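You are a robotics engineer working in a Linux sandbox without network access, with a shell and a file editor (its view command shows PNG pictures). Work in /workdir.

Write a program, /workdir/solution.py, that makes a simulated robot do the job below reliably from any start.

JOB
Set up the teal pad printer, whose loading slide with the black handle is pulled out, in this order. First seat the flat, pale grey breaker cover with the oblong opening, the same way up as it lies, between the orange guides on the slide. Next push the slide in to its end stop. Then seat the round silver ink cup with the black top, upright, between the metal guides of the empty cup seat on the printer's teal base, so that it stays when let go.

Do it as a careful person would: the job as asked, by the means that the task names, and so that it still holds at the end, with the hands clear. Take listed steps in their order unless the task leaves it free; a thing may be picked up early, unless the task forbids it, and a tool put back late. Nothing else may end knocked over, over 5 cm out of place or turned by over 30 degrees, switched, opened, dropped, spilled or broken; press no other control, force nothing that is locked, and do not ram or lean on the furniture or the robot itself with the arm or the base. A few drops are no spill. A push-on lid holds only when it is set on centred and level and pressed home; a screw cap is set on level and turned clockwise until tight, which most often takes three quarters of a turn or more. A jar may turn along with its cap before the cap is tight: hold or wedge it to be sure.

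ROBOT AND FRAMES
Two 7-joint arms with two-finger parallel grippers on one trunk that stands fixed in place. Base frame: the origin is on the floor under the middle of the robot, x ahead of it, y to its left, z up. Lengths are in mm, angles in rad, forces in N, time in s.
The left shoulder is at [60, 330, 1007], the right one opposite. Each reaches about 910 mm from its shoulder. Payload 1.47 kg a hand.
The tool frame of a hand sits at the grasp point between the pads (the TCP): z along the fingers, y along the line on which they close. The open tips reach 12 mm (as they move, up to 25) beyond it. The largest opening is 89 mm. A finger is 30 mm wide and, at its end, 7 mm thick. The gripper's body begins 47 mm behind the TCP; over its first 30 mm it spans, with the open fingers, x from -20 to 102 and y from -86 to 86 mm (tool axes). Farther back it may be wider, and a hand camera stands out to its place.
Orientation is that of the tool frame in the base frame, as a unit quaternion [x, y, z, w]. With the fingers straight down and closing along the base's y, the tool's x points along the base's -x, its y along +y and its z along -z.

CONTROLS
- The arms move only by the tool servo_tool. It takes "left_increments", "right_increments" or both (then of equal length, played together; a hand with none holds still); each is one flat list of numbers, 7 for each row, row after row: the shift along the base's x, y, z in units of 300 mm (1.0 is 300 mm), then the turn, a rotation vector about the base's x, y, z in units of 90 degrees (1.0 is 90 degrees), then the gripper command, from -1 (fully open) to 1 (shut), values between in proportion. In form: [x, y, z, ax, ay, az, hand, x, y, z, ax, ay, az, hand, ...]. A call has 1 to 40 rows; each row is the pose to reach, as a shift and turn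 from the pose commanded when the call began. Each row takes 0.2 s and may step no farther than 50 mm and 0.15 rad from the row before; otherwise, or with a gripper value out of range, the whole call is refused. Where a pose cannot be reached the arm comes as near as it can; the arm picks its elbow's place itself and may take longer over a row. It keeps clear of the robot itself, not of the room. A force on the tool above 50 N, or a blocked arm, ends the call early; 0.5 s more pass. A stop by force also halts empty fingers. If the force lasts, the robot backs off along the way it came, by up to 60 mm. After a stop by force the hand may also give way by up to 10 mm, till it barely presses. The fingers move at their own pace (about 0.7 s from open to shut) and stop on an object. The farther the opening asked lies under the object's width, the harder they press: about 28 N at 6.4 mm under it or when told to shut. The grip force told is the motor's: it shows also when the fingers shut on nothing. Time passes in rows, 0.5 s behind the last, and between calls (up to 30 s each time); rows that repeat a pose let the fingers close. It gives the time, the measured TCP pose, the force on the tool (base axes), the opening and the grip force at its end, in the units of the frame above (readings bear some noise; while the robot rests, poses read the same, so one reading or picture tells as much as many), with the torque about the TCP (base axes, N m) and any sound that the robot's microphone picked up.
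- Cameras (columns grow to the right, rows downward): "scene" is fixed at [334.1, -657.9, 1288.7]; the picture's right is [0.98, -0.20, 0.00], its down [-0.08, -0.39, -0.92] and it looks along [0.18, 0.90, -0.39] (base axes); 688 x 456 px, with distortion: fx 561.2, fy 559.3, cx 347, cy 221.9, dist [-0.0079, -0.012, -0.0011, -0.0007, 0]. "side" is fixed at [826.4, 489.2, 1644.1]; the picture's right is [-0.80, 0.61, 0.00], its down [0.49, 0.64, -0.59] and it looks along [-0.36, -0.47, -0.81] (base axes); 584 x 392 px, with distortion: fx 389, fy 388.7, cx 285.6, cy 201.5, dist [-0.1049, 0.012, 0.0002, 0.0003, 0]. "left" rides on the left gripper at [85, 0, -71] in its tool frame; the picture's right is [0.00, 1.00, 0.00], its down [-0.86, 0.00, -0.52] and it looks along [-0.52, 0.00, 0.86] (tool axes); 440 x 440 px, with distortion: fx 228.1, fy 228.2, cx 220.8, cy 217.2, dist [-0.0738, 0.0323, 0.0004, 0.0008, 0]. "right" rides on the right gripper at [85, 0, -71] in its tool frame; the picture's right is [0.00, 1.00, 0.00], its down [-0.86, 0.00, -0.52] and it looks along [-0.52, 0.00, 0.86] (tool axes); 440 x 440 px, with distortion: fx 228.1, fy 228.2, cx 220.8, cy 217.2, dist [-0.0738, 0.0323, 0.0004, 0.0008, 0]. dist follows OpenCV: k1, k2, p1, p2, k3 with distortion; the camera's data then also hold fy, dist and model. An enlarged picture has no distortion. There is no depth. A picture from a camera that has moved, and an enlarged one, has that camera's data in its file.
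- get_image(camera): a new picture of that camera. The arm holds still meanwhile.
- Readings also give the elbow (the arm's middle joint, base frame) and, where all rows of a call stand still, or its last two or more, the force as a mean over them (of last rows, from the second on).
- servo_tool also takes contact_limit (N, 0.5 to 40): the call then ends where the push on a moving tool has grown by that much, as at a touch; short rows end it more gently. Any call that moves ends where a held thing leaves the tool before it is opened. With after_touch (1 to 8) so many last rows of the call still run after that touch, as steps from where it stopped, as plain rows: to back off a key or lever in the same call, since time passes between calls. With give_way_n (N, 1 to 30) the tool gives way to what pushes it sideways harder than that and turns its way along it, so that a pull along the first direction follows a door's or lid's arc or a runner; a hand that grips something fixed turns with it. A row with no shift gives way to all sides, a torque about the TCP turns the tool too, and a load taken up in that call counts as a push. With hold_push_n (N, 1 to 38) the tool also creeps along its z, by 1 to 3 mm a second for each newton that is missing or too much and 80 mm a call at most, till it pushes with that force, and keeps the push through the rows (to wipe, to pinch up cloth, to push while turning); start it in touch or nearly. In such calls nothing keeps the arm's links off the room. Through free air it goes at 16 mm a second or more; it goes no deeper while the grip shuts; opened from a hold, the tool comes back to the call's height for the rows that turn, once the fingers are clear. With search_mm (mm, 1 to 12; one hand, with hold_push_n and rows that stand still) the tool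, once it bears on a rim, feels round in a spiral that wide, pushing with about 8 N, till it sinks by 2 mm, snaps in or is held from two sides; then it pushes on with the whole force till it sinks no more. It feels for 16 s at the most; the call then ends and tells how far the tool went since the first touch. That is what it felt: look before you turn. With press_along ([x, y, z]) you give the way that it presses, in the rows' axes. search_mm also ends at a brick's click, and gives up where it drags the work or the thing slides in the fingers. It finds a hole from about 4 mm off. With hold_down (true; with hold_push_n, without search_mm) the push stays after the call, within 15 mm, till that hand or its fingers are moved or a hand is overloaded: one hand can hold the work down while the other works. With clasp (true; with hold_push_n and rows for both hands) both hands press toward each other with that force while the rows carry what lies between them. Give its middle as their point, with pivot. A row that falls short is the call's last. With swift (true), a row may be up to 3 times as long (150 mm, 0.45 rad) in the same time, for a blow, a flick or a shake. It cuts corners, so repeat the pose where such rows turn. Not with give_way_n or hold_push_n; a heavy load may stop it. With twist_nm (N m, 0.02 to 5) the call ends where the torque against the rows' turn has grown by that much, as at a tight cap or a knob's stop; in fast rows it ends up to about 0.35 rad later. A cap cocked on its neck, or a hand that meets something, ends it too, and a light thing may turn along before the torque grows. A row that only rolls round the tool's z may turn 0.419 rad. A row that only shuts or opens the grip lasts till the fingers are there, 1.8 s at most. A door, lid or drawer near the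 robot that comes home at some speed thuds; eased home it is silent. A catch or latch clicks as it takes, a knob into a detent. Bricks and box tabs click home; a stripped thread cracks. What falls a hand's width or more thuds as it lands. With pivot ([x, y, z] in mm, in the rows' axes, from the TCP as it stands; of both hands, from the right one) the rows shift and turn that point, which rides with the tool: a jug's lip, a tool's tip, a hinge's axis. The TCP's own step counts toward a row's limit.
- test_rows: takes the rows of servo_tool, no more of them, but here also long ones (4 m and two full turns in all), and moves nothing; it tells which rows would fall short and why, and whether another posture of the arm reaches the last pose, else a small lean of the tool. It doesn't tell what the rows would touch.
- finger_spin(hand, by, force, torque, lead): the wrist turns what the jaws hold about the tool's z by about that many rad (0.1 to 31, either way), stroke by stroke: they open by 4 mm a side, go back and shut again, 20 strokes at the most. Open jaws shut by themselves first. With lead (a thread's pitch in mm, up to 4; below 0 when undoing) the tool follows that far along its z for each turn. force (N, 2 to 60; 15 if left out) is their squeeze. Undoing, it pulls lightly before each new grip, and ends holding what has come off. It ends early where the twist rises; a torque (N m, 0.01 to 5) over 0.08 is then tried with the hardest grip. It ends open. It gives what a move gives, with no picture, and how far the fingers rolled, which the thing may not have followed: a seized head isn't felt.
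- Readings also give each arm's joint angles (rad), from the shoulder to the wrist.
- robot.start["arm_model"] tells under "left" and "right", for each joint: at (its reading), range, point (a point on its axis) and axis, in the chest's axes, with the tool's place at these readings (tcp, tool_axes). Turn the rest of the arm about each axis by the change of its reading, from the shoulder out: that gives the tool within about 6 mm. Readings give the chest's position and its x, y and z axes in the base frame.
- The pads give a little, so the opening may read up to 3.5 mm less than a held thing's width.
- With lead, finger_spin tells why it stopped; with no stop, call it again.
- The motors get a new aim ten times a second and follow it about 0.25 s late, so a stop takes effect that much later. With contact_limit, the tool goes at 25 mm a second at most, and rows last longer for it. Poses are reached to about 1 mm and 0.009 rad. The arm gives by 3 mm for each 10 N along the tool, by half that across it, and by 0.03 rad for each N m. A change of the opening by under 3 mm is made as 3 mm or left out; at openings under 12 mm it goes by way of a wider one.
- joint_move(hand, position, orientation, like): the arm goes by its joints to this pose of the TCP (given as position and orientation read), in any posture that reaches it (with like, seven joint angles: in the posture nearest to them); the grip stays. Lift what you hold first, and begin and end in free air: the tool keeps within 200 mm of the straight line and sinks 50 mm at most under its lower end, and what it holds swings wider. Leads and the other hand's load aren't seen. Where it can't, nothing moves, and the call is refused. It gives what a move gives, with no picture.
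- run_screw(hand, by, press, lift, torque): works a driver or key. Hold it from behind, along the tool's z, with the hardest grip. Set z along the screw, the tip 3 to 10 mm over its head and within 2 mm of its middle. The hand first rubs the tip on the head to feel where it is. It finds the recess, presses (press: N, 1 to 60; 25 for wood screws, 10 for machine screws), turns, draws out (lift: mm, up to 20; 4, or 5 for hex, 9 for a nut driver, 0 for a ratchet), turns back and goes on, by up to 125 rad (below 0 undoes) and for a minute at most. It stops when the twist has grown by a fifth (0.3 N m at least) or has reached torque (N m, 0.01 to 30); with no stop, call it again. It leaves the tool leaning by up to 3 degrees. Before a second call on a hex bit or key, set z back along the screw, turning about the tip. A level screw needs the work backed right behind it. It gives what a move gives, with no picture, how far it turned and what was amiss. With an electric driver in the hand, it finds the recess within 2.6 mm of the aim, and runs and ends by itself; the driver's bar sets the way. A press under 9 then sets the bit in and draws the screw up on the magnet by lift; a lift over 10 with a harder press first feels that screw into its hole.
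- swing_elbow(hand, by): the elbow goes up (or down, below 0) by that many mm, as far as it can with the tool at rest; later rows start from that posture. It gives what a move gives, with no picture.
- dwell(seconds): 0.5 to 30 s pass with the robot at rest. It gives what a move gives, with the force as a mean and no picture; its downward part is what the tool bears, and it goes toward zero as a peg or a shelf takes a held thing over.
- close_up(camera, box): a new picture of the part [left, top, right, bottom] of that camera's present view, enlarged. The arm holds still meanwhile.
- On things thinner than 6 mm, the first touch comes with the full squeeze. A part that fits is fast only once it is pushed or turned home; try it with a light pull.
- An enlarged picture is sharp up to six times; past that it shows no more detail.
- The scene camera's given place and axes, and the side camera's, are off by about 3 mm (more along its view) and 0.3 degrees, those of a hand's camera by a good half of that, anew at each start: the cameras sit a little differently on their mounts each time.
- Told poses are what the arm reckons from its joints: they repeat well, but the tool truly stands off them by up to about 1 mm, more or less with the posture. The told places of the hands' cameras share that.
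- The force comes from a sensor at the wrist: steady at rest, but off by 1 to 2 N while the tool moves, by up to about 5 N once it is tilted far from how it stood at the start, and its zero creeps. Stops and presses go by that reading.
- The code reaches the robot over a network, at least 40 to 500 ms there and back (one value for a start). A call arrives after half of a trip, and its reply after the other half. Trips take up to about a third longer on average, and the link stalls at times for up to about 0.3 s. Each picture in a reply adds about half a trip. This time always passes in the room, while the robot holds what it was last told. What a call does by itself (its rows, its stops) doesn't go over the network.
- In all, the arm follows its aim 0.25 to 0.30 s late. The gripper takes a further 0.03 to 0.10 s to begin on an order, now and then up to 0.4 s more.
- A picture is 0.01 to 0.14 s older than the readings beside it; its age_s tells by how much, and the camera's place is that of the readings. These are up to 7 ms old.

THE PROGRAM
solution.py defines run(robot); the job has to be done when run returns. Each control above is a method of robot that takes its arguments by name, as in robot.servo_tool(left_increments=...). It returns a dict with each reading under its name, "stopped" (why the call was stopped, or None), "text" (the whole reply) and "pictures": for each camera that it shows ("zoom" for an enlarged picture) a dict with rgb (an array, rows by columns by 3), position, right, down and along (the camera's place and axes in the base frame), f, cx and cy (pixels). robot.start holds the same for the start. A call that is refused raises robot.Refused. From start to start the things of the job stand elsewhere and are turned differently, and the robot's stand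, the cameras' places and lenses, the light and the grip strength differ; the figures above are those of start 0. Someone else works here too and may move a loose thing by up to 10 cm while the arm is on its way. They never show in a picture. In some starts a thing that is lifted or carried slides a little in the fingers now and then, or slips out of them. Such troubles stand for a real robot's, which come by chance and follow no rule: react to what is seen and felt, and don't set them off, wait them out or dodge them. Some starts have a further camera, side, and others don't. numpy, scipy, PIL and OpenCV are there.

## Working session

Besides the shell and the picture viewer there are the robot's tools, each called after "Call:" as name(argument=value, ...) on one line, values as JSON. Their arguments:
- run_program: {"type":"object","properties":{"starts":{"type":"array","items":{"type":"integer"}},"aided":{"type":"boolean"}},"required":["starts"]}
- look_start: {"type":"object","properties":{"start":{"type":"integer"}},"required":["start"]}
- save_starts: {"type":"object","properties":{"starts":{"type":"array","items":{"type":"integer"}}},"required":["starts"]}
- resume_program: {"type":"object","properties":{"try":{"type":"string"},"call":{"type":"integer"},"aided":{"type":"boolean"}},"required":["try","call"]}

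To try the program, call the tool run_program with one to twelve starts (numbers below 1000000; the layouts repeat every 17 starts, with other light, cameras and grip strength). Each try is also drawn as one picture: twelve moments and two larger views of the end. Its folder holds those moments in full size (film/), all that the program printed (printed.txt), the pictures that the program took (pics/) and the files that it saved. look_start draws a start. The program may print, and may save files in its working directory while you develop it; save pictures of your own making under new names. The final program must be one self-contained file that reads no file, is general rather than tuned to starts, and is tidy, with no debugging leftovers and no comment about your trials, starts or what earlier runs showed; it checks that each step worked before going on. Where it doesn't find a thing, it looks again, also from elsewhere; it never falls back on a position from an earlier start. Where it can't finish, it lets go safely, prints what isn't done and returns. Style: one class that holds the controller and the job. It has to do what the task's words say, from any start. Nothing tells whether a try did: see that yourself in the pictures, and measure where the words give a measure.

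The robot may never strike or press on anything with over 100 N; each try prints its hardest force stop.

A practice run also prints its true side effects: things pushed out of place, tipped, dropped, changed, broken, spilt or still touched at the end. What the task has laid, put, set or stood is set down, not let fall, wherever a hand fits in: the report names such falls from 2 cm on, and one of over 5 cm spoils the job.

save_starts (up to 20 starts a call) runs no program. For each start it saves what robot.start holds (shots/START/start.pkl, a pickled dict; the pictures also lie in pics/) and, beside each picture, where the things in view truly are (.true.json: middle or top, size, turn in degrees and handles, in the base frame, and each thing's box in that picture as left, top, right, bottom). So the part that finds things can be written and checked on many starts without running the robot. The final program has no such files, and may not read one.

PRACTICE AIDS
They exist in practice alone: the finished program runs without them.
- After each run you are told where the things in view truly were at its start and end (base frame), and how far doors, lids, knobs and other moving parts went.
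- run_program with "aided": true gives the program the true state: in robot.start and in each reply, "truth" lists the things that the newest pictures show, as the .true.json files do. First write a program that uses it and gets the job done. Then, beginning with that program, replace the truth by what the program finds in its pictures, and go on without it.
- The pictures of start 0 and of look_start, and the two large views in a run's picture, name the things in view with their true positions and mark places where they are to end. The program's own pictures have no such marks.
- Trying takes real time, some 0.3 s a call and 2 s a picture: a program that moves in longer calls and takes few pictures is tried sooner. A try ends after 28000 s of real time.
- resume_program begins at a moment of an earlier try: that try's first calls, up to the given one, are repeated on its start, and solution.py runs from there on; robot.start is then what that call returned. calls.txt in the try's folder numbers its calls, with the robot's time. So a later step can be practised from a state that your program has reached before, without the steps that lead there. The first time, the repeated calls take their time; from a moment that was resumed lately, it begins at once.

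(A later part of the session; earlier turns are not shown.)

```bash
cd /workdir && sed -n 420,780p solution.py
```

```text
    return seen, miss, np.c_[unit, np.cross(local, unit)], pixel, peak[each, best - 1] & (top > 9)


def fit(view, edges, guess, slack, boxes=(), span=8, share=0.3):
    """Fit a thing's edges to those in the picture, starting from a guess.

    `slack` is how far the guess may be off: mm along, and degrees about, the base's axes.
    Gives the pose and a score: how much of the edges in view was found, of which there
    must be at least the given share.  The score is None where too little is in view.
    """
    axes = np.kron(np.eye(2), guess[:3, :3])
    stiffness = axes.T @ np.diag(1 / np.r_[slack[:3], np.radians(slack[3:])] ** 2) @ axes
    change, pose = np.zeros(6), guess
    for reach in (span, span, span / 2, span / 4, 1, 0.5):
        samples = edges(apply(inv(pose), view["position"]), shaded=lean(guess) > 70)
        seen, miss, slope, pixel, found = match_edges(view, samples, pose, reach, boxes)
        if len(seen) < 0.6 * share * len(samples):
            return guess, None if pose is guess else 0.0
        noise = np.hypot(0.4 * pixel, 0.3)
        step = np.zeros(6)
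        for width in (1, 0.5, 0.25, 0.25):
            weight = found / (1 + ((miss - slope @ step) / np.hypot(noise, width * reach)) ** 2) ** 2
            weight *= 0.25 / noise ** 2
            step = np.linalg.solve(slope.T @ (weight[:, None] * slope) + stiffness,
                                   slope.T @ (weight * miss) - stiffness @ change)
        change += step
        pose = guess @ rigid(change[:3], Rotation.from_rotvec(change[3:]))
    good = found & (np.abs(miss - slope @ step) < 2 * noise)
    signs = samples[:, -1]
    return pose, np.mean([good[signs[seen] == sign].sum()
                          / max((signs[seen] == sign).sum(), share * (signs == sign).sum())
                          for sign in set(signs)])


def candidates(view, shape, yaws, planes, size, count=8):
    """Poses on these planes at which the picture, laid flat at the shape's top, is most like the shape."""
    cell = 2.5
    x, y = np.meshgrid(*(np.arange(-extent, extent, cell) for extent in size))
    half = int(max(norm(outline, axis=1).max() for outline, *_ in shape) / cell) + 4
    stencils = []
    for yaw in yaws:
        paint = np.zeros((2 * half + 1,) * 2, np.float32)
        for outline, *_, sign in shape:
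            corners = outline @ frame(yaw=yaw)[:2, :2].T / cell + half
            cv2.fillPoly(paint, [np.int32(np.round(corners * 16))], float(sign > 0), shift=4)
        mask = cv2.dilate(paint, np.ones((7, 7)))
        paint = cv2.GaussianBlur(paint, (0, 0), 1)
        paint = (paint - paint[mask > 0].mean()) * mask
        stencils.append((yaw, paint / norm(paint), mask / mask.sum(), mask.sum()))
    found = []
    for plane in planes:
        pixels = project(view, apply(plane, np.dstack([x, y, np.full_like(x, shape[0][2])])))
        pixels = np.nan_to_num(pixels, nan=-10).astype(np.float32)
        flat = cv2.GaussianBlur(cv2.remap(view["layers"][shape[0][3]], pixels, None, cv2.INTER_LINEAR), (0, 0), 0.8)
        likeness = []
        for _, paint, mask, area in stencils:
            spread = cv2.filter2D(flat ** 2, -1, mask) - cv2.filter2D(flat, -1, mask) ** 2
            likeness.append(cv2.filter2D(flat, -1, paint) / np.sqrt(area * (np.maximum(spread, 0) + 200)))
        best = np.max(likeness, 0)
        for row, column in np.argwhere((best == maximum_filter(best, 11)) & (best > 0.25)):
            yaw = yaws[np.argmax([layer[row, column] for layer in likeness])]
            found.append((best[row, column], plane @ frame(x[row, column], y[row, column], 0, yaw)))
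    return [pose for _, pose in sorted(found, key=lambda item: -item[0])[:count]]


# ---------------------------------------------------------------- the job

first, second = itemgetter(0), itemgetter(1)

TRIES = 12
HOVER = 70          # how far behind a grip the hand looks at the thing
LIFT = 12           # how high a thing is carried over the bench
RISE = 30           # how high over its place a thing is lined up
SAG = 10            # the extra room left under a load, which may slide down in the fingers
SLACKEN = 10        # how far the fingers open to let go
REGRIP = 25         # the cost of setting a thing down on the way
SETBACK = 10        # the added cost of a grip that has gone wrong once
TOO_AWKWARD = 250
DETOURS = ((0, 0), (-48, 0), (-125, 0), (0, 70), (0, -70), (-48, 170), (-48, -170))
SEEN, FOUND, SURE = 0.62, 0.7, 0.8      # scores: of a thing where it was, of one elsewhere, of no doubt


class PrinterSetup:
    """Drives the two arms and does the job.

    A step that goes wrong raises RuntimeError, or LookupError where a thing can't be got at.
    """

    def __init__(self, robot):
        self.robot = robot
        self.troubles = (RuntimeError, LookupError, ValueError, robot.Refused)
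        self.state = dict(robot.start)
        self.opening = {hand: OPEN for hand in HANDS}
        self.printer = None
        self.loose = [COVER, CUP]
        self.nests = {}     # by a thing's name: the pose in which it is to end
        self.where = {}     # by a thing's name: the pose in which it was last seen lying
        self.leans = {}     # by a thing's name: how far it was seen to lean
        self.held = None    # the hand, the thing, its width and its pose in the tool frame
        self.choice = None  # the hand and the grip last chosen
        self.setbacks = Counter()
        self.lookouts = cycle(LOOKOUTS)

    # ------------------------------------------------------------ steps

    def run(self):
        steps = [("find the printer", self.find_printer),
                 ("seat the breaker cover", self.seat_cover),
                 ("push the slide in", self.push_slide),
                 ("seat the ink cup", lambda: self.seat(CUP))]
        while steps and self.attempt(*steps[0]):
            steps.pop(0)
        if self.held:
            self.attempt("put the load down", self.let_go)
        for hand in HANDS:
            self.attempt(f"take the {hand} hand away", lambda: self.travel(hand, PARKED[hand]))
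        print("Not done: " + "; ".join(name for name, _ in steps) if steps else "The printer is set up.")

    def attempt(self, name, step):
        for _ in range(TRIES):
            try:
                step()
                return True
            except self.troubles as trouble:
                print(f"Trying to {name}: {trouble}")
                self.setbacks[self.choice] += 1
        return False

    def find_printer(self):
        """Find the orange guides from afar, then measure them from close by."""
        self.printer = None
        for view in self.views_around():
            planes = [frame(625, 0, z) for z in view["position"][2] - np.geomspace(200, 700, 18) if 650 < z < 1020]
            fits = [fit(view, COVER["nest"], guess, (20, 20, 30, 0.05, 0.05, 10), share=0.8)
                    for guess in candidates(view, GUIDES, range(-40, 41, 10), planes, (375, 700))]
            pose, score = max(fits, key=lambda item: item[1] or 0, default=(None, 0))
            if (score or 0) > SEEN:
                self.printer = self.nests[COVER["name"]] = pose
                self.survey(view)
                self.printer = self.measure_slide()
                self.nests[CUP["name"]] = self.printer @ CUP["nest_places"][0]
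                return
        raise RuntimeError("the orange guides are nowhere to be seen")

    def seat_cover(self):
        """Seat the cover.  A mishap may have nudged the slide, or left the cover under it."""
        try:
            self.seat(COVER)
        except self.troubles as trouble:
            if not self.held:
                self.measure_slide()
                if isinstance(trouble, LookupError):
                    self.shove(ASIDE if self.is_ready(COVER) else 0)
            raise

    def seat(self, thing):
        """Bring a thing into its nest, by way of a waiting place where one grip won't do."""
        if self.held and self.held["tries"] > 1:
            self.let_go()
        for _ in range(4):
            if not self.held:
                self.find(thing)
                if not self.is_ready(thing) and abs((inv(self.printer) @ self.where[thing["name"]])[1, 3]) > 150:
                    self.shove(0)
                    continue
                self.pick(thing)
            if self.held:
                self.put_down(seating=True)
            if self.is_ready(thing) and self.is_seated(thing):
                return
        raise RuntimeError(f"the {thing['name']} is not in its place yet")

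    def push_slide(self):
        """Push the slide by its handle till it stops; see that it went all the way, with the cover."""
        if not self.is_seated(COVER):
            self.shove(0)
            self.seat_cover()
        self.shove(STROKE)
        if self.slide_travel() < STROKE - 4:
            raise RuntimeError(f"the slide is still {STROKE - self.slide_travel():.0f} mm out")
        if not self.is_seated(COVER, within=7):
            raise RuntimeError("the cover is no longer between the guides")
        self.loose = [CUP]

    def let_go(self):
        """Set the load down at a waiting place, or failing that on what lies under it."""
        try:
            if self.held:
                self.put_down(seating=False)
        except self.troubles:
            if self.held:
                self.lower_to_touch(self.held["hand"])
                self.release(self.held["hand"])

    # ------------------------------------------------------------ handling

    def pick(self, thing):
        """Grip a thing and lift it, or draw it clear, unless a close look shows it to be in its nest."""
        name, looked = thing["name"], False
        for _ in range(5):
            _, hand, grip, goal = self.best_grip(thing, looked)
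            hover, self.choice = goal @ frame(z=-HOVER), (hand, id(grip))
            if looked and self.is_at(hand, hover, 12):
                break
            self.get_ready(hand, grip["opening"])
            self.travel(hand, hover)
            looked = self.examine(hand, thing)
            if looked and self.is_seated(thing):
                return
            self.find(thing)
        else:
            raise RuntimeError(f"the {name} is not where the hand looks for it")

        self.set_opening(hand, grip["opening"])
        self.move(hand, hover, 10)
        if not grip["width"]:
            return self.drag(hand, thing, goal)
        lying = self.where[name]
        if not self.move(hand, goal, 4, limit=4) and not self.is_at(hand, goal, 4):
            self.back_away(hand, f"a finger touched something on its way round the {name}")
        if not self.examine(hand, thing) or distance(lying, self.where[name]) > 6:
            self.back_away(hand, f"the {name} is not between the fingers")
        pose = inv(self.tool(hand)) @ self.where[name]
        self.set_opening(hand, 0)
        width = self.state[f"{hand}_grip_width"]
        if abs(width - grip["width"]) > 5:
            self.set_opening(hand, grip["opening"])
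            self.back_away(hand, f"the fingers closed to {width:.0f} mm on the {name}")
        self.held = dict(hand=hand, thing=thing, width=width, pose=pose, tries=0)
        del self.where[name]
        room_to_turn = 25 * (self.leans[name] > TIPPED)
        if not self.move(hand, frame(z=LIFT + room_to_turn) @ self.tool(hand), 4, limit=10):
            raise RuntimeError(f"the {name} caught on something")

    def drag(self, hand, thing, hooked):
        """Hook a thing and draw it over the bench to a waiting place."""
        lying, boxes = self.where[thing["name"]], self.obstacles(without=thing)

        def cost(shift):
            steps = np.array([frame(*shift * part) for part in np.linspace(0, 1, 12)])
            return (norm(shift) / 20 + crowding(gaps(steps @ hooked, hand_balls(0), boxes)).mean()
                    + crowding(gaps(steps @ lying, thing["balls"], rising_over(lying, boxes))).mean()
                    + self.strain(hand, steps @ hooked).max())

        shift = min(((self.printer @ place - lying)[:3, 3] * (1, 1, 0) for place in WAITING_PLACES), key=cost)
        self.move(hand, frame(z=15) @ hooked, 4, limit=4)
        if self.move(hand, frame(z=-10) @ hooked, 2, limit=4) or not self.is_at(hand, hooked, 9):
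            self.back_away(hand, f"the fingertips did not come down into the {thing['name']}")
        self.move(hand, frame(*shift[:2], 1) @ self.tool(hand), 4, limit=10)
        self.where[thing["name"]] = frame(*(self.tool(hand) - hooked)[:2, 3]) @ lying
        self.move(hand, frame(z=15) @ self.tool(hand), 6)
        self.move(hand, self.tool(hand) @ frame(z=-HOVER), 10)
        self.examine(hand, thing)

    def put_down(self, seating):
        """Carry the held thing over its place, line it up by sight and lower it to a touch."""
        held, looked = self.held, False
        hand, thing = held["hand"], held["thing"]
        held["tries"] += 1
        sights = deque(thing["sights"])
        for _ in range(6):
            target, in_nest = self.best_place(seating)
            goal = target @ inv(held["pose"])
            # The hand stands back a little, so that its camera sees the nest past the load.
            back = -sights[0] * frame(yaw=facing_of(goal))[:2, 0] * in_nest
            sight = frame(*back, RISE) @ goal
            if looked and self.is_at(hand, sight, 10):
                break
            self.travel(hand, sight)
            view = self.look(hand)
            load_shows = self.measure_load(view)
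            looked = not in_nest or self.measure_nest(view, thing) and load_shows
            if not looked:
                sights.rotate(-1)
        else:
            raise RuntimeError(f"the {thing['name']} can't be lined up")

        above = frame(z=RISE - SAG) @ goal
        self.move(hand, above, 6)
        touched = not self.move(hand, frame(z=-16) @ goal, 2.5, limit=4)
        height = self.tool(hand)[2, 3] - goal[2, 3]
        if not touched or height > (4.5 if in_nest else 12):
            self.move(hand, above, 6)
            raise RuntimeError(f"the {thing['name']} stopped {height:.0f} mm over its place")
        self.release(hand)
        if not self.examine(hand, thing):
            self.where.pop(thing["name"], None)

    def release(self, hand):
        held, self.held = self.held, None
        self.where[held["thing"]["name"]] = self.tool(hand) @ held["pose"]
        self.set_opening(hand, held["width"] + SLACKEN)
        self.move(hand, self.tool(hand) @ frame(z=-held["thing"]["retreat"]), 6)

    def lower_to_touch(self, hand):
        if self.move(hand, frame(z=-150) @ self.tool(hand), 3, limit=4):
            raise RuntimeError("there is nothing under the hand to set its load on")

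    def back_away(self, hand, reason):
        self.move(hand, self.tool(hand) @ frame(z=-HOVER), 10)
        raise RuntimeError(reason)

    def shove(self, travel):
        """Move the slide with the backs of the shut fingers till it is this far in, and measure it."""
        slide, stroke = self.nests[COVER["name"]], travel - self.slide_travel()
        way = slide[:3, 0] * (1 if travel else -1)
        overrun = 0 if travel == ASIDE else 14

        def cost(option):
            ends = np.array([option[1], frame(*way * abs(stroke)) @ option[1]])
            return (self.strain(option[0], ends)
                    + crowding(gaps(ends, hand_balls(0), placed(self.printer, PRINTER_BOXES)))).sum()

        hand, touch = min(((hand, slide @ hand_frame(*(PUSH_AT if travel else PULL_AT), facing, 0))
                           for hand in HANDS for facing in (90, -90)), key=cost)
        self.get_ready(hand, 0)
        self.travel(hand, frame(z=35) @ frame(*-12 * way) @ touch)
        if not self.move(hand, frame(*-12 * way) @ touch, 5, limit=5):
            self.back_away(hand, "the fingers touched something on their way to the slide")
        for limit in (8, 20, 32, 40):
            arrived = self.move(hand, frame(*way * (abs(stroke) + overrun)) @ touch, 3, limit=limit)
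            moved = (self.tool(hand) - touch)[:3, 3] @ way
            if arrived or "click" in str(self.state["heard"]) or not travel and moved > abs(stroke) - 5:
                break
        moved = frame(*way * np.clip(moved, 0, abs(stroke)))
        if self.is_seated(COVER):
            self.where[COVER["name"]] = moved @ self.where[COVER["name"]]
        self.nests[COVER["name"]] = moved @ slide
        self.move(hand, frame(*-12 * way) @ self.tool(hand), 6)
        self.move(hand, frame(z=45) @ self.tool(hand), 15)
        self.measure_slide()

    # ------------------------------------------------------------ seeing

    def look(self, camera):
        view = dict(self.robot.get_image(camera=camera)["pictures"][camera])
        view["layers"] = channels(view)
        view["balls"] = np.vstack([moved_balls(self.tool(hand), hand_balls(self.state[f"{hand}_grip_width"]))
                                   for hand in HANDS])
        return view

    def views_around(self):
        """Pictures from one lookout after the other, and last from the fixed cameras."""
        for hand, pose in islice(self.lookouts, len(LOOKOUTS)):
            self.get_ready(hand, OPEN)
            self.travel(hand, pose)
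            yield self.look(hand)
        for camera in self.robot.start["pictures"]:
            if camera not in HANDS:
                yield self.look(camera)

    def find(self, thing):
        """See to it that the thing's place is known, looking from elsewhere as needed."""
        def views():
            yield from (self.look(hand) for hand in self.nearest_hands())
            yield from self.views_around()

        search = views()
        while thing["name"] not in self.where:
            view = next(search, None)
            if view is None:
```

```bash
cd /workdir && sed -n 780,1120p solution.py
```

```text
            if view is None:
                raise LookupError(f"the {thing['name']} is nowhere to be seen")
            self.survey(view, sought=thing)

    def nearest_hands(self):
        return sorted(HANDS, key=lambda hand: self.tool(hand)[2, 3])

    def examine(self, hand, thing):
        """Take a close look at a thing, and at its nest if it lies there.  True if it was seen."""
        view, name = self.look(hand), thing["name"]
        if name not in self.survey(view):
            return False
        if distance(self.where[name], self.nests[name]) < 40:
            self.measure_nest(view, thing)
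        return True

    def survey(self, view, sought=None):
        """Bring the loose things' places up to date.  Gives the names of those seen."""
        seen = []
        for thing in self.loose:
            name, boxes = thing["name"], self.solids(without=thing)
            if self.held and self.held["thing"] is thing:
                continue
            pose, score = None, 0
            if name in self.where:
                pose, score = fit(view, thing["edges"], self.where[name], RESTING, boxes)
                if score is None or distance(pose, frame(*view["position"])) > 450 and score < SEEN:
                    continue
                score *= score > SEEN and self.is_borne(pose, boxes)
            for how in thing["postures"][:None if thing is sought else 1]:
                if score < SURE:
                    pose, score = max([(pose, score), *self.search(view, thing, boxes, **how)], key=second)
            if score:
                self.where[name] = pose if lean(pose) > TIPPED else level(pose)
                self.leans[name] = lean(pose)
                seen.append(name)
            else:
                self.where.pop(name, None)
        return seen

    def search(self, view, thing, boxes, shape, yaws, planes, size, poses, slack):
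        """The poses, with their scores, in which the picture shows a thing in this posture."""
        for spot, guess in product(candidates(view, shape, yaws, self.printer @ planes, size), poses):
            pose, score = fit(view, thing["edges"], spot @ guess, slack, boxes, share=0.45)
            if (score or 0) > FOUND and self.is_borne(pose, boxes):
                yield pose, score

    def is_borne(self, pose, boxes):
        """Whether the bench or one of the boxes is there to bear a thing in this pose."""
        gap = gaps(pose, np.zeros((1, 4)), boxes + placed(self.printer, BENCH_BOX)).min()
        return -14 < gap < 15 + 65 * np.sin(np.radians(min(lean(pose), 90)))

    def measure_slide(self):
        """Look at the guides from one and the same place in front of the printer."""
        self.get_ready("left", OPEN)
        self.travel("left", self.printer @ hand_frame(-70, 70, 110, 0, 40))
        view = self.look("left")
        if not self.measure_nest(view, COVER):
            raise RuntimeError("the orange guides don't show where they should")
        self.survey(view)
        return self.nests[COVER["name"]]

    def measure_nest(self, view, thing):
        """Measure a thing's nest, wherever it can be.  True if it shows."""
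        fits = [fit(view, thing["nest"], guess, (8, 8, 5, 0.05, 0.05, 1), self.solids(), span=11, share=0.25)
                for guess in (self.nests[thing["name"]], *self.printer @ thing["nest_places"])]
        pose, score = max(fits, key=lambda item: (item[1] or 0) + 0.08 * (item is fits[0]))
        if (score or 0) > 0.5:
            self.nests[thing["name"]] = pose
        return (score or 0) > 0.5

    def measure_load(self, view):
        """Measure how the held thing sits in the fingers, where it may have slid or swung.  True if it shows."""
        held = self.held
        thing, tool = held["thing"], self.tool(held["hand"])
        slight, wide = ((0, -12, 12), 5 if thing is COVER else 2, 0.01), (range(-90, 91, 15), 8, 0.0005)
        for swings, play, doubt in (slight, wide):
            fits = []
            for x, z, swing in product((0, -12, 12), (0, 8, 16), swings):
                guess = tool @ frame(x, 0, z) @ turned("y", swing) @ held["pose"]
                pose, score = fit(view, thing["edges"], guess, (10, 10, 10, play, play, play), span=6)
                fits.append((pose, (score or 0) - doubt * abs(swing) - (abs(x) + z) / 1000))
            pose, score = max(fits, key=second)
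            if score > SEEN:
                held["pose"] = inv(tool) @ pose
                self.leans[thing["name"]] = max(self.leans[thing["name"]], lean(pose))
                return True
        return False

    def is_ready(self, thing):
        """Whether a thing's nest can take it: the cover's can only with the slide pulled out."""
        return thing is CUP or self.slide_travel() < 15

    def is_seated(self, thing, within=4.5):
        name = thing["name"]
        if name not in self.where:
            return False
        offset = inv(self.nests[name]) @ self.where[name]
        skew = min(abs(wrap(yaw_of(offset) - spin)) for spin in thing["spins"]) if thing is COVER else 0
        return np.abs(offset[:3, 3]).max() < within and skew < 4 and self.leans[name] < 3

    def slide_travel(self):
        return (inv(self.printer) @ self.nests[COVER["name"]])[0, 3]

    # ------------------------------------------------------------ planning

    def solids(self, without=None):
        """The printer and the loose things, held or lying, as boxes."""
        boxes = placed(self.printer, PRINTER_BOXES) + placed(self.nests[COVER["name"]], SLIDE_BOXES)
        for thing in (COVER, CUP):
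            if thing is not without and thing["name"] in self.where:
                boxes += thing_boxes(thing, self.where[thing["name"]])
            elif thing is not without and self.held and self.held["thing"] is thing:
                boxes += thing_boxes(thing, self.tool(self.held["hand"]) @ self.held["pose"])
        return boxes

    def obstacles(self, without=None, taller=0):
        boxes = self.solids(without) + placed(self.nests[COVER["name"]], GUIDE_BOXES)
        return ([(frame(z=-taller / 2) @ to_box, half + (0, 0, taller / 2)) for to_box, half in boxes]
                + placed(self.printer, KEEP_OUT))

    def wrist_roll(self, hand, poses):
        """The camera side's heading, counted from the way that the arm reaches out."""
        reach = poses[..., :3, 3] - SHOULDERS[hand]
        heading = np.degrees(np.arctan2(reach[..., 1], reach[..., 0]))
        # Near the dead angle, the last joint's reading tells on which side the wrist is.
        bias = np.degrees(self.state[f"{hand}_joint angles"][6]) * (0.1 if hand == "left" else -0.1)
        return bias + wrap(facing_of(poses) - heading - bias), heading

    def strain(self, hand, poses):
        """How near the arm comes to its full stretch, its full fold, and the ends of its wrist's range."""
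        arm = poses[..., :3, 3] - 247 * poses[..., :3, 2] - SHOULDERS[hand]
        along = (arm * poses[..., :3, 2]).sum(-1)
        stretch = np.hypot(along, np.sqrt((arm ** 2).sum(-1) - along ** 2) - 76)
        roll, _ = self.wrist_roll(hand, poses)
        tilt = np.degrees(np.arccos(np.clip(-poses[..., 2, 2], -1, 1)))
        excess = (stretch - 636) / 8, (195 - stretch) / 12, (np.abs(roll) - 155) / 12, (tilt - 76) / 4
        return 100 * np.exp(np.minimum(excess, 5)).sum(0)

    def best_spin(self, hand, thing, pose, grip, boxes, taking=False, from_here=False):
        """The cost and the thing's pose for the easiest way to take it, or to leave it, there."""
        spun = np.array([pose @ frame(yaw=spin) for spin in thing["spins"]])
        way, opening = (HOVER, grip["opening"]) if taking else (thing["retreat"], grip["width"] + SLACKEN)
        approach = np.stack([spun @ grip["pose"] @ frame(z=-back) for back in np.linspace(0, way, 4)])
        balls = np.vstack([hand_balls(opening), hand_balls(grip["width"])])
        # The cameras disagree a little on heights, but the bench can't be higher than what lies on it.
        _, _, heights, radii = moved_balls(inv(self.printer) @ pose, thing["balls"]).T
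        bench = self.printer @ frame(z=min((heights - radii).min() - BENCH, 0))
        boxes = rising_over(pose, boxes + placed(bench, BENCH_BOX))
        costs = crowding(gaps(approach, balls, boxes).min(0)) + self.strain(hand, approach).max(0)
        if from_here:
            here = self.tool(hand)
            costs += [min(distance(here, hover) / 20, 8) + 3 * norm(turn_between(here, hover))
                      for hover in approach[-1]]
        return costs.min(), spun[costs.argmin()]

    def effort(self, hand, grip):
        return grip["cost"] + SETBACK * self.setbacks[hand, id(grip)] ** 2

    def places(self, thing, pose, boxes, seating):
        """The nest and the best waiting places, each with the cost of what is left to do from there.

        A thing that has toppled is set right at a waiting place first.
        """
        nest = self.nests[thing["name"]]
        last_legs = sorted(((self.best_spin(hand, thing, nest, grip, boxes)[0] + self.effort(hand, grip), hand, grip)
                            for hand in HANDS for grip in thing["grips"] if grip["width"]), key=first)[:6]

        def option(spot, stance):
            place = self.printer @ spot @ stance
            rest = min(cost + self.best_spin(hand, thing, place, grip, boxes, taking=True)[0]
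                       for cost, hand, grip in last_legs)
            around = gaps(place, thing["balls"], rising_over(self.printer @ spot, boxes))
            detour = distance(pose, place) + distance(place, nest) - distance(pose, nest)
            return REGRIP + min(rest, 300) + crowding(around) + detour / 25, place

        toppled = self.leans[thing["name"]] > 45
        options = [(0, nest)] if seating and self.is_ready(thing) and not toppled else []
        for stances in ([frame()], thing["sideways"] * int(toppled)):
            options += sorted((option(*pair) for pair in product(WAITING_PLACES, stances)), key=first)[:3]
        return options

    def best_grip(self, thing, looked):
        """The cost, hand, grip and tool pose that bring a lying thing most easily to its nest.

        Till the hand has looked closely, a grip that seems too tight may yet do.
        """
        pose, boxes, options = self.where[thing["name"]], self.obstacles(without=thing), []
        places = self.places(thing, pose, boxes, seating=True)
        on_bench = lean(pose) < TIPPED and (inv(self.printer) @ pose)[2, 3] < BENCH + 12
        for hand, grip in product(HANDS, thing["grips"]):
            cost, spun = self.best_spin(hand, thing, pose, grip, boxes, taking=True, from_here=True)
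            if cost < TOO_AWKWARD * (1 if looked else 2) and (grip["width"] or on_bench):
                cost += min(rest + self.best_spin(hand, thing, place, grip, boxes)[0]
                            for rest, place in places[0 if grip["width"] else -1:])
                options.append((cost + self.effort(hand, grip), hand, grip, spun @ grip["pose"]))
        if not options:
            self.survey(next(self.views_around()), sought=thing)
            raise LookupError(f"no hand fits round the {thing['name']}")
        return min(options, key=first)

    def best_place(self, seating):
        """Where to set the held thing down, and whether that is its nest."""
        hand, thing = self.held["hand"], self.held["thing"]
        boxes, grip = self.obstacles(without=thing), dict(self.held, pose=inv(self.held["pose"]))
        options = [(rest, *self.best_spin(hand, thing, place, grip, boxes, from_here=True))
                   for rest, place in self.places(thing, self.tool(hand) @ self.held["pose"], boxes, seating)]
        rest, _, target = min(options, key=lambda option: option[0] + option[1])
        return target, rest == 0

    def between(self, hand, a, b, pace):
        """Poses from a to b; the hand rolls the way round that its wrist allows."""
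        spin = sum(self.wrist_roll(hand, b)) - sum(self.wrist_roll(hand, a))
        rest = turn_between(a, frame(yaw=-spin) @ b)
        turn = abs(np.radians(spin)) + norm(rest)
        count = int(max(distance(a, b) / pace, turn / min(0.12, pace / 150))) + 1
        part = np.linspace(0, 1, count + 1)[:, None]
        poses = np.tile(a, (count + 1, 1, 1))
        poses[:, :3, 3] += part * (b - a)[:3, 3]
        poses[:, :3, :3] = (Rotation.from_rotvec(part * (0, 0, np.radians(spin)))
                            * Rotation.from_rotvec(part * rest)).as_matrix() @ a[:3, :3]
        return poses

    def route(self, hand, goal):
        """The cheapest chain of straight legs to the goal, as (end of leg, least gap on it)."""
        start, load = self.tool(hand), self.held if self.held and self.held["hand"] == hand else None
        parts = [(hand_balls(self.state[f"{hand}_grip_width"]), self.obstacles(without=load and load["thing"]))]
        if load:
            parts.append((moved_balls(load["pose"], load["thing"]["balls"]), self.obstacles(load["thing"], SAG)))

        def room_at(poses):
            return np.min([gaps(poses, balls, boxes) for balls, boxes in parts], 0)

        low, high = sorted((start[2, 3], goal[2, 3]))
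        nodes = [start, goal]
        for end, attitude in product((start, goal), repeat=2):
            for detour, z in product(DETOURS, (low, high, high + 16, max(high + 50, low + 110))):
                node = attitude.copy()
                node[:3, 3] = *(end[:2, 3] + self.printer[:2, :2] @ detour), z
                if room_at(node).min() > 3:
                    nodes.append(node)
        nodes = np.array(nodes)
        spots, facings = nodes[:, :3, 3], sum(self.wrist_roll(hand, nodes))
        lengths = np.hypot(norm(spots[:, None] - spots, axis=-1), 2 * (facings[:, None] - facings))
        # A load is kept low, so that it has little way to fall.
        costs = 50 + lengths * (1 + bool(load) * ((spots[:, None, 2] + spots[:, 2]) / 2 - low) / 16)
        least = {}
        while True:
            previous, chain = dijkstra(costs, indices=0, return_predecessors=True)[1], [1]
            while chain[0] != 0:
                chain.insert(0, previous[chain[0]])
            legs = list(zip(chain, chain[1:]))
            if all(leg in least for leg in legs):
                return [(nodes[b], least[a, b]) for a, b in legs]
            for a, b in set(legs) - set(least):
                poses = self.between(hand, nodes[a], nodes[b], 12)
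                room = room_at(poses)
                least[a, b] = room.min()
                toll = crowding(1.5 * room) / 1.5 + self.strain(hand, poses) / 20
                costs[a, b] += (lengths[a, b] + 10) * toll.mean()

    # ------------------------------------------------------------ moving

    def tool(self, hand):
        return rigid(self.state[f"{hand}_position"], Rotation.from_quat(self.state[f"{hand}_orientation"]))

    def is_at(self, hand, pose, within):
        return distance(self.tool(hand), pose) < within and norm(turn_between(self.tool(hand), pose)) < within / 80

    def get_ready(self, hand, opening):
        """Park the other hand, unwind this arm if it is wound up or its wrist flipped, and set its fingers."""
        other = HANDS[hand == "left"]
        self.travel(other, PARKED[other])
        for raised in (0, 25, 50):      # the straighter the wrist, the more easily it flips back
            joints = self.state[f"{hand}_joint angles"]
            if np.abs(joints[0:5:2]).max() > 1.8 or joints[5] < -0.3:
                self.travel(hand, frame(2 * raised, 0, raised) @ PARKED[hand] @ turned("y", raised))
                here = {key: self.state[f"{hand}_{key}"] for key in ("position", "orientation")}
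                with suppress(self.robot.Refused):
                    self.state.update(self.robot.joint_move(hand=hand, like=PARKED_JOINTS, **here))
        self.set_opening(hand, opening)

    def travel(self, hand, goal):
        """Go to a pose round the obstacles: briskly in the open, feeling the way where it is tight."""
        if self.is_at(hand, goal, 3):
            return
        for end, gap in self.route(hand, goal) if self.printer is not None else [(goal, np.inf)]:
            start = self.tool(hand)
            if not (self.move(hand, end, 5, limit=7) if gap < 9 else self.move(hand, end, 20 if self.held else 40)):
                way_back = self.between(hand, self.tool(hand), start, 15)
                self.move(hand, way_back[1], 5)
                raise RuntimeError(f"the {hand} hand met something on its way")
            # An elbow that hangs out behind and aside would wind the shoulder up as the arm reaches forward.
            _, lift, twist, *_ = self.state[f"{hand}_joint angles"]
            if lift < -0.25 and 0.8 < abs(twist) < 1.8:
                self.state.update(self.robot.swing_elbow(hand=hand, by=100))

    def move(self, hand, goal, pace, limit=None):
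        """Go straight to a pose, `pace` mm a row.  False if a touch stopped the hand."""
        while True:
            poses = list(self.between(hand, self.tool(hand), goal, pace)[1:])
            part = poses[:20 if pace > 10 else 38]
            self.send(hand, part + part[-1:], **({"contact_limit": limit} if limit else {}))
            self.check_hold()
            if self.state["stopped"]:
                return False
            if not self.is_at(hand, part[-1], 12):
                raise RuntimeError(f"the {hand} arm fell short")
            if len(part) == len(poses):
                return True

    def set_opening(self, hand, opening):
        if opening != self.opening[hand]:
            self.opening[hand] = opening
            self.send(hand, [self.tool(hand)] * 3)

    def send(self, hand, poses, **options):
        start, command = self.tool(hand), 1 - 2 * self.opening[hand] / OPEN
        rows = [[*(pose - start)[:3, 3] / 300, *turn_between(start, pose) / (np.pi / 2), command] for pose in poses]
        reply = self.robot.servo_tool(**{f"{hand}_increments": np.ravel(rows).tolist()}, **options)
        self.state.update({"heard": None, **reply})

    def check_hold(self):
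        """Notice a load that has left the fingers, and take the hand off it."""
        if not self.held or self.state[f"{self.held['hand']}_grip_width"] > self.held["width"] - 8:
            return
        hand, name, self.held = self.held["hand"], self.held["thing"]["name"], None
        self.send(hand, [self.tool(hand)] * 4)
        width = self.state[f"{hand}_grip_width"]
        if width > 5:   # the fingers have caught a narrower part of it
            self.lower_to_touch(hand)
            self.set_opening(hand, min(width + SLACKEN, OPEN))
        with suppress(RuntimeError):    # an outstretched arm rises as far as it can
            self.move(hand, frame(z=HOVER) @ self.tool(hand), 15)
        self.set_opening(hand, OPEN)
        raise RuntimeError(f"the {name} slipped out of the fingers")


def run(robot):
    PrinterSetup(robot).run()
```

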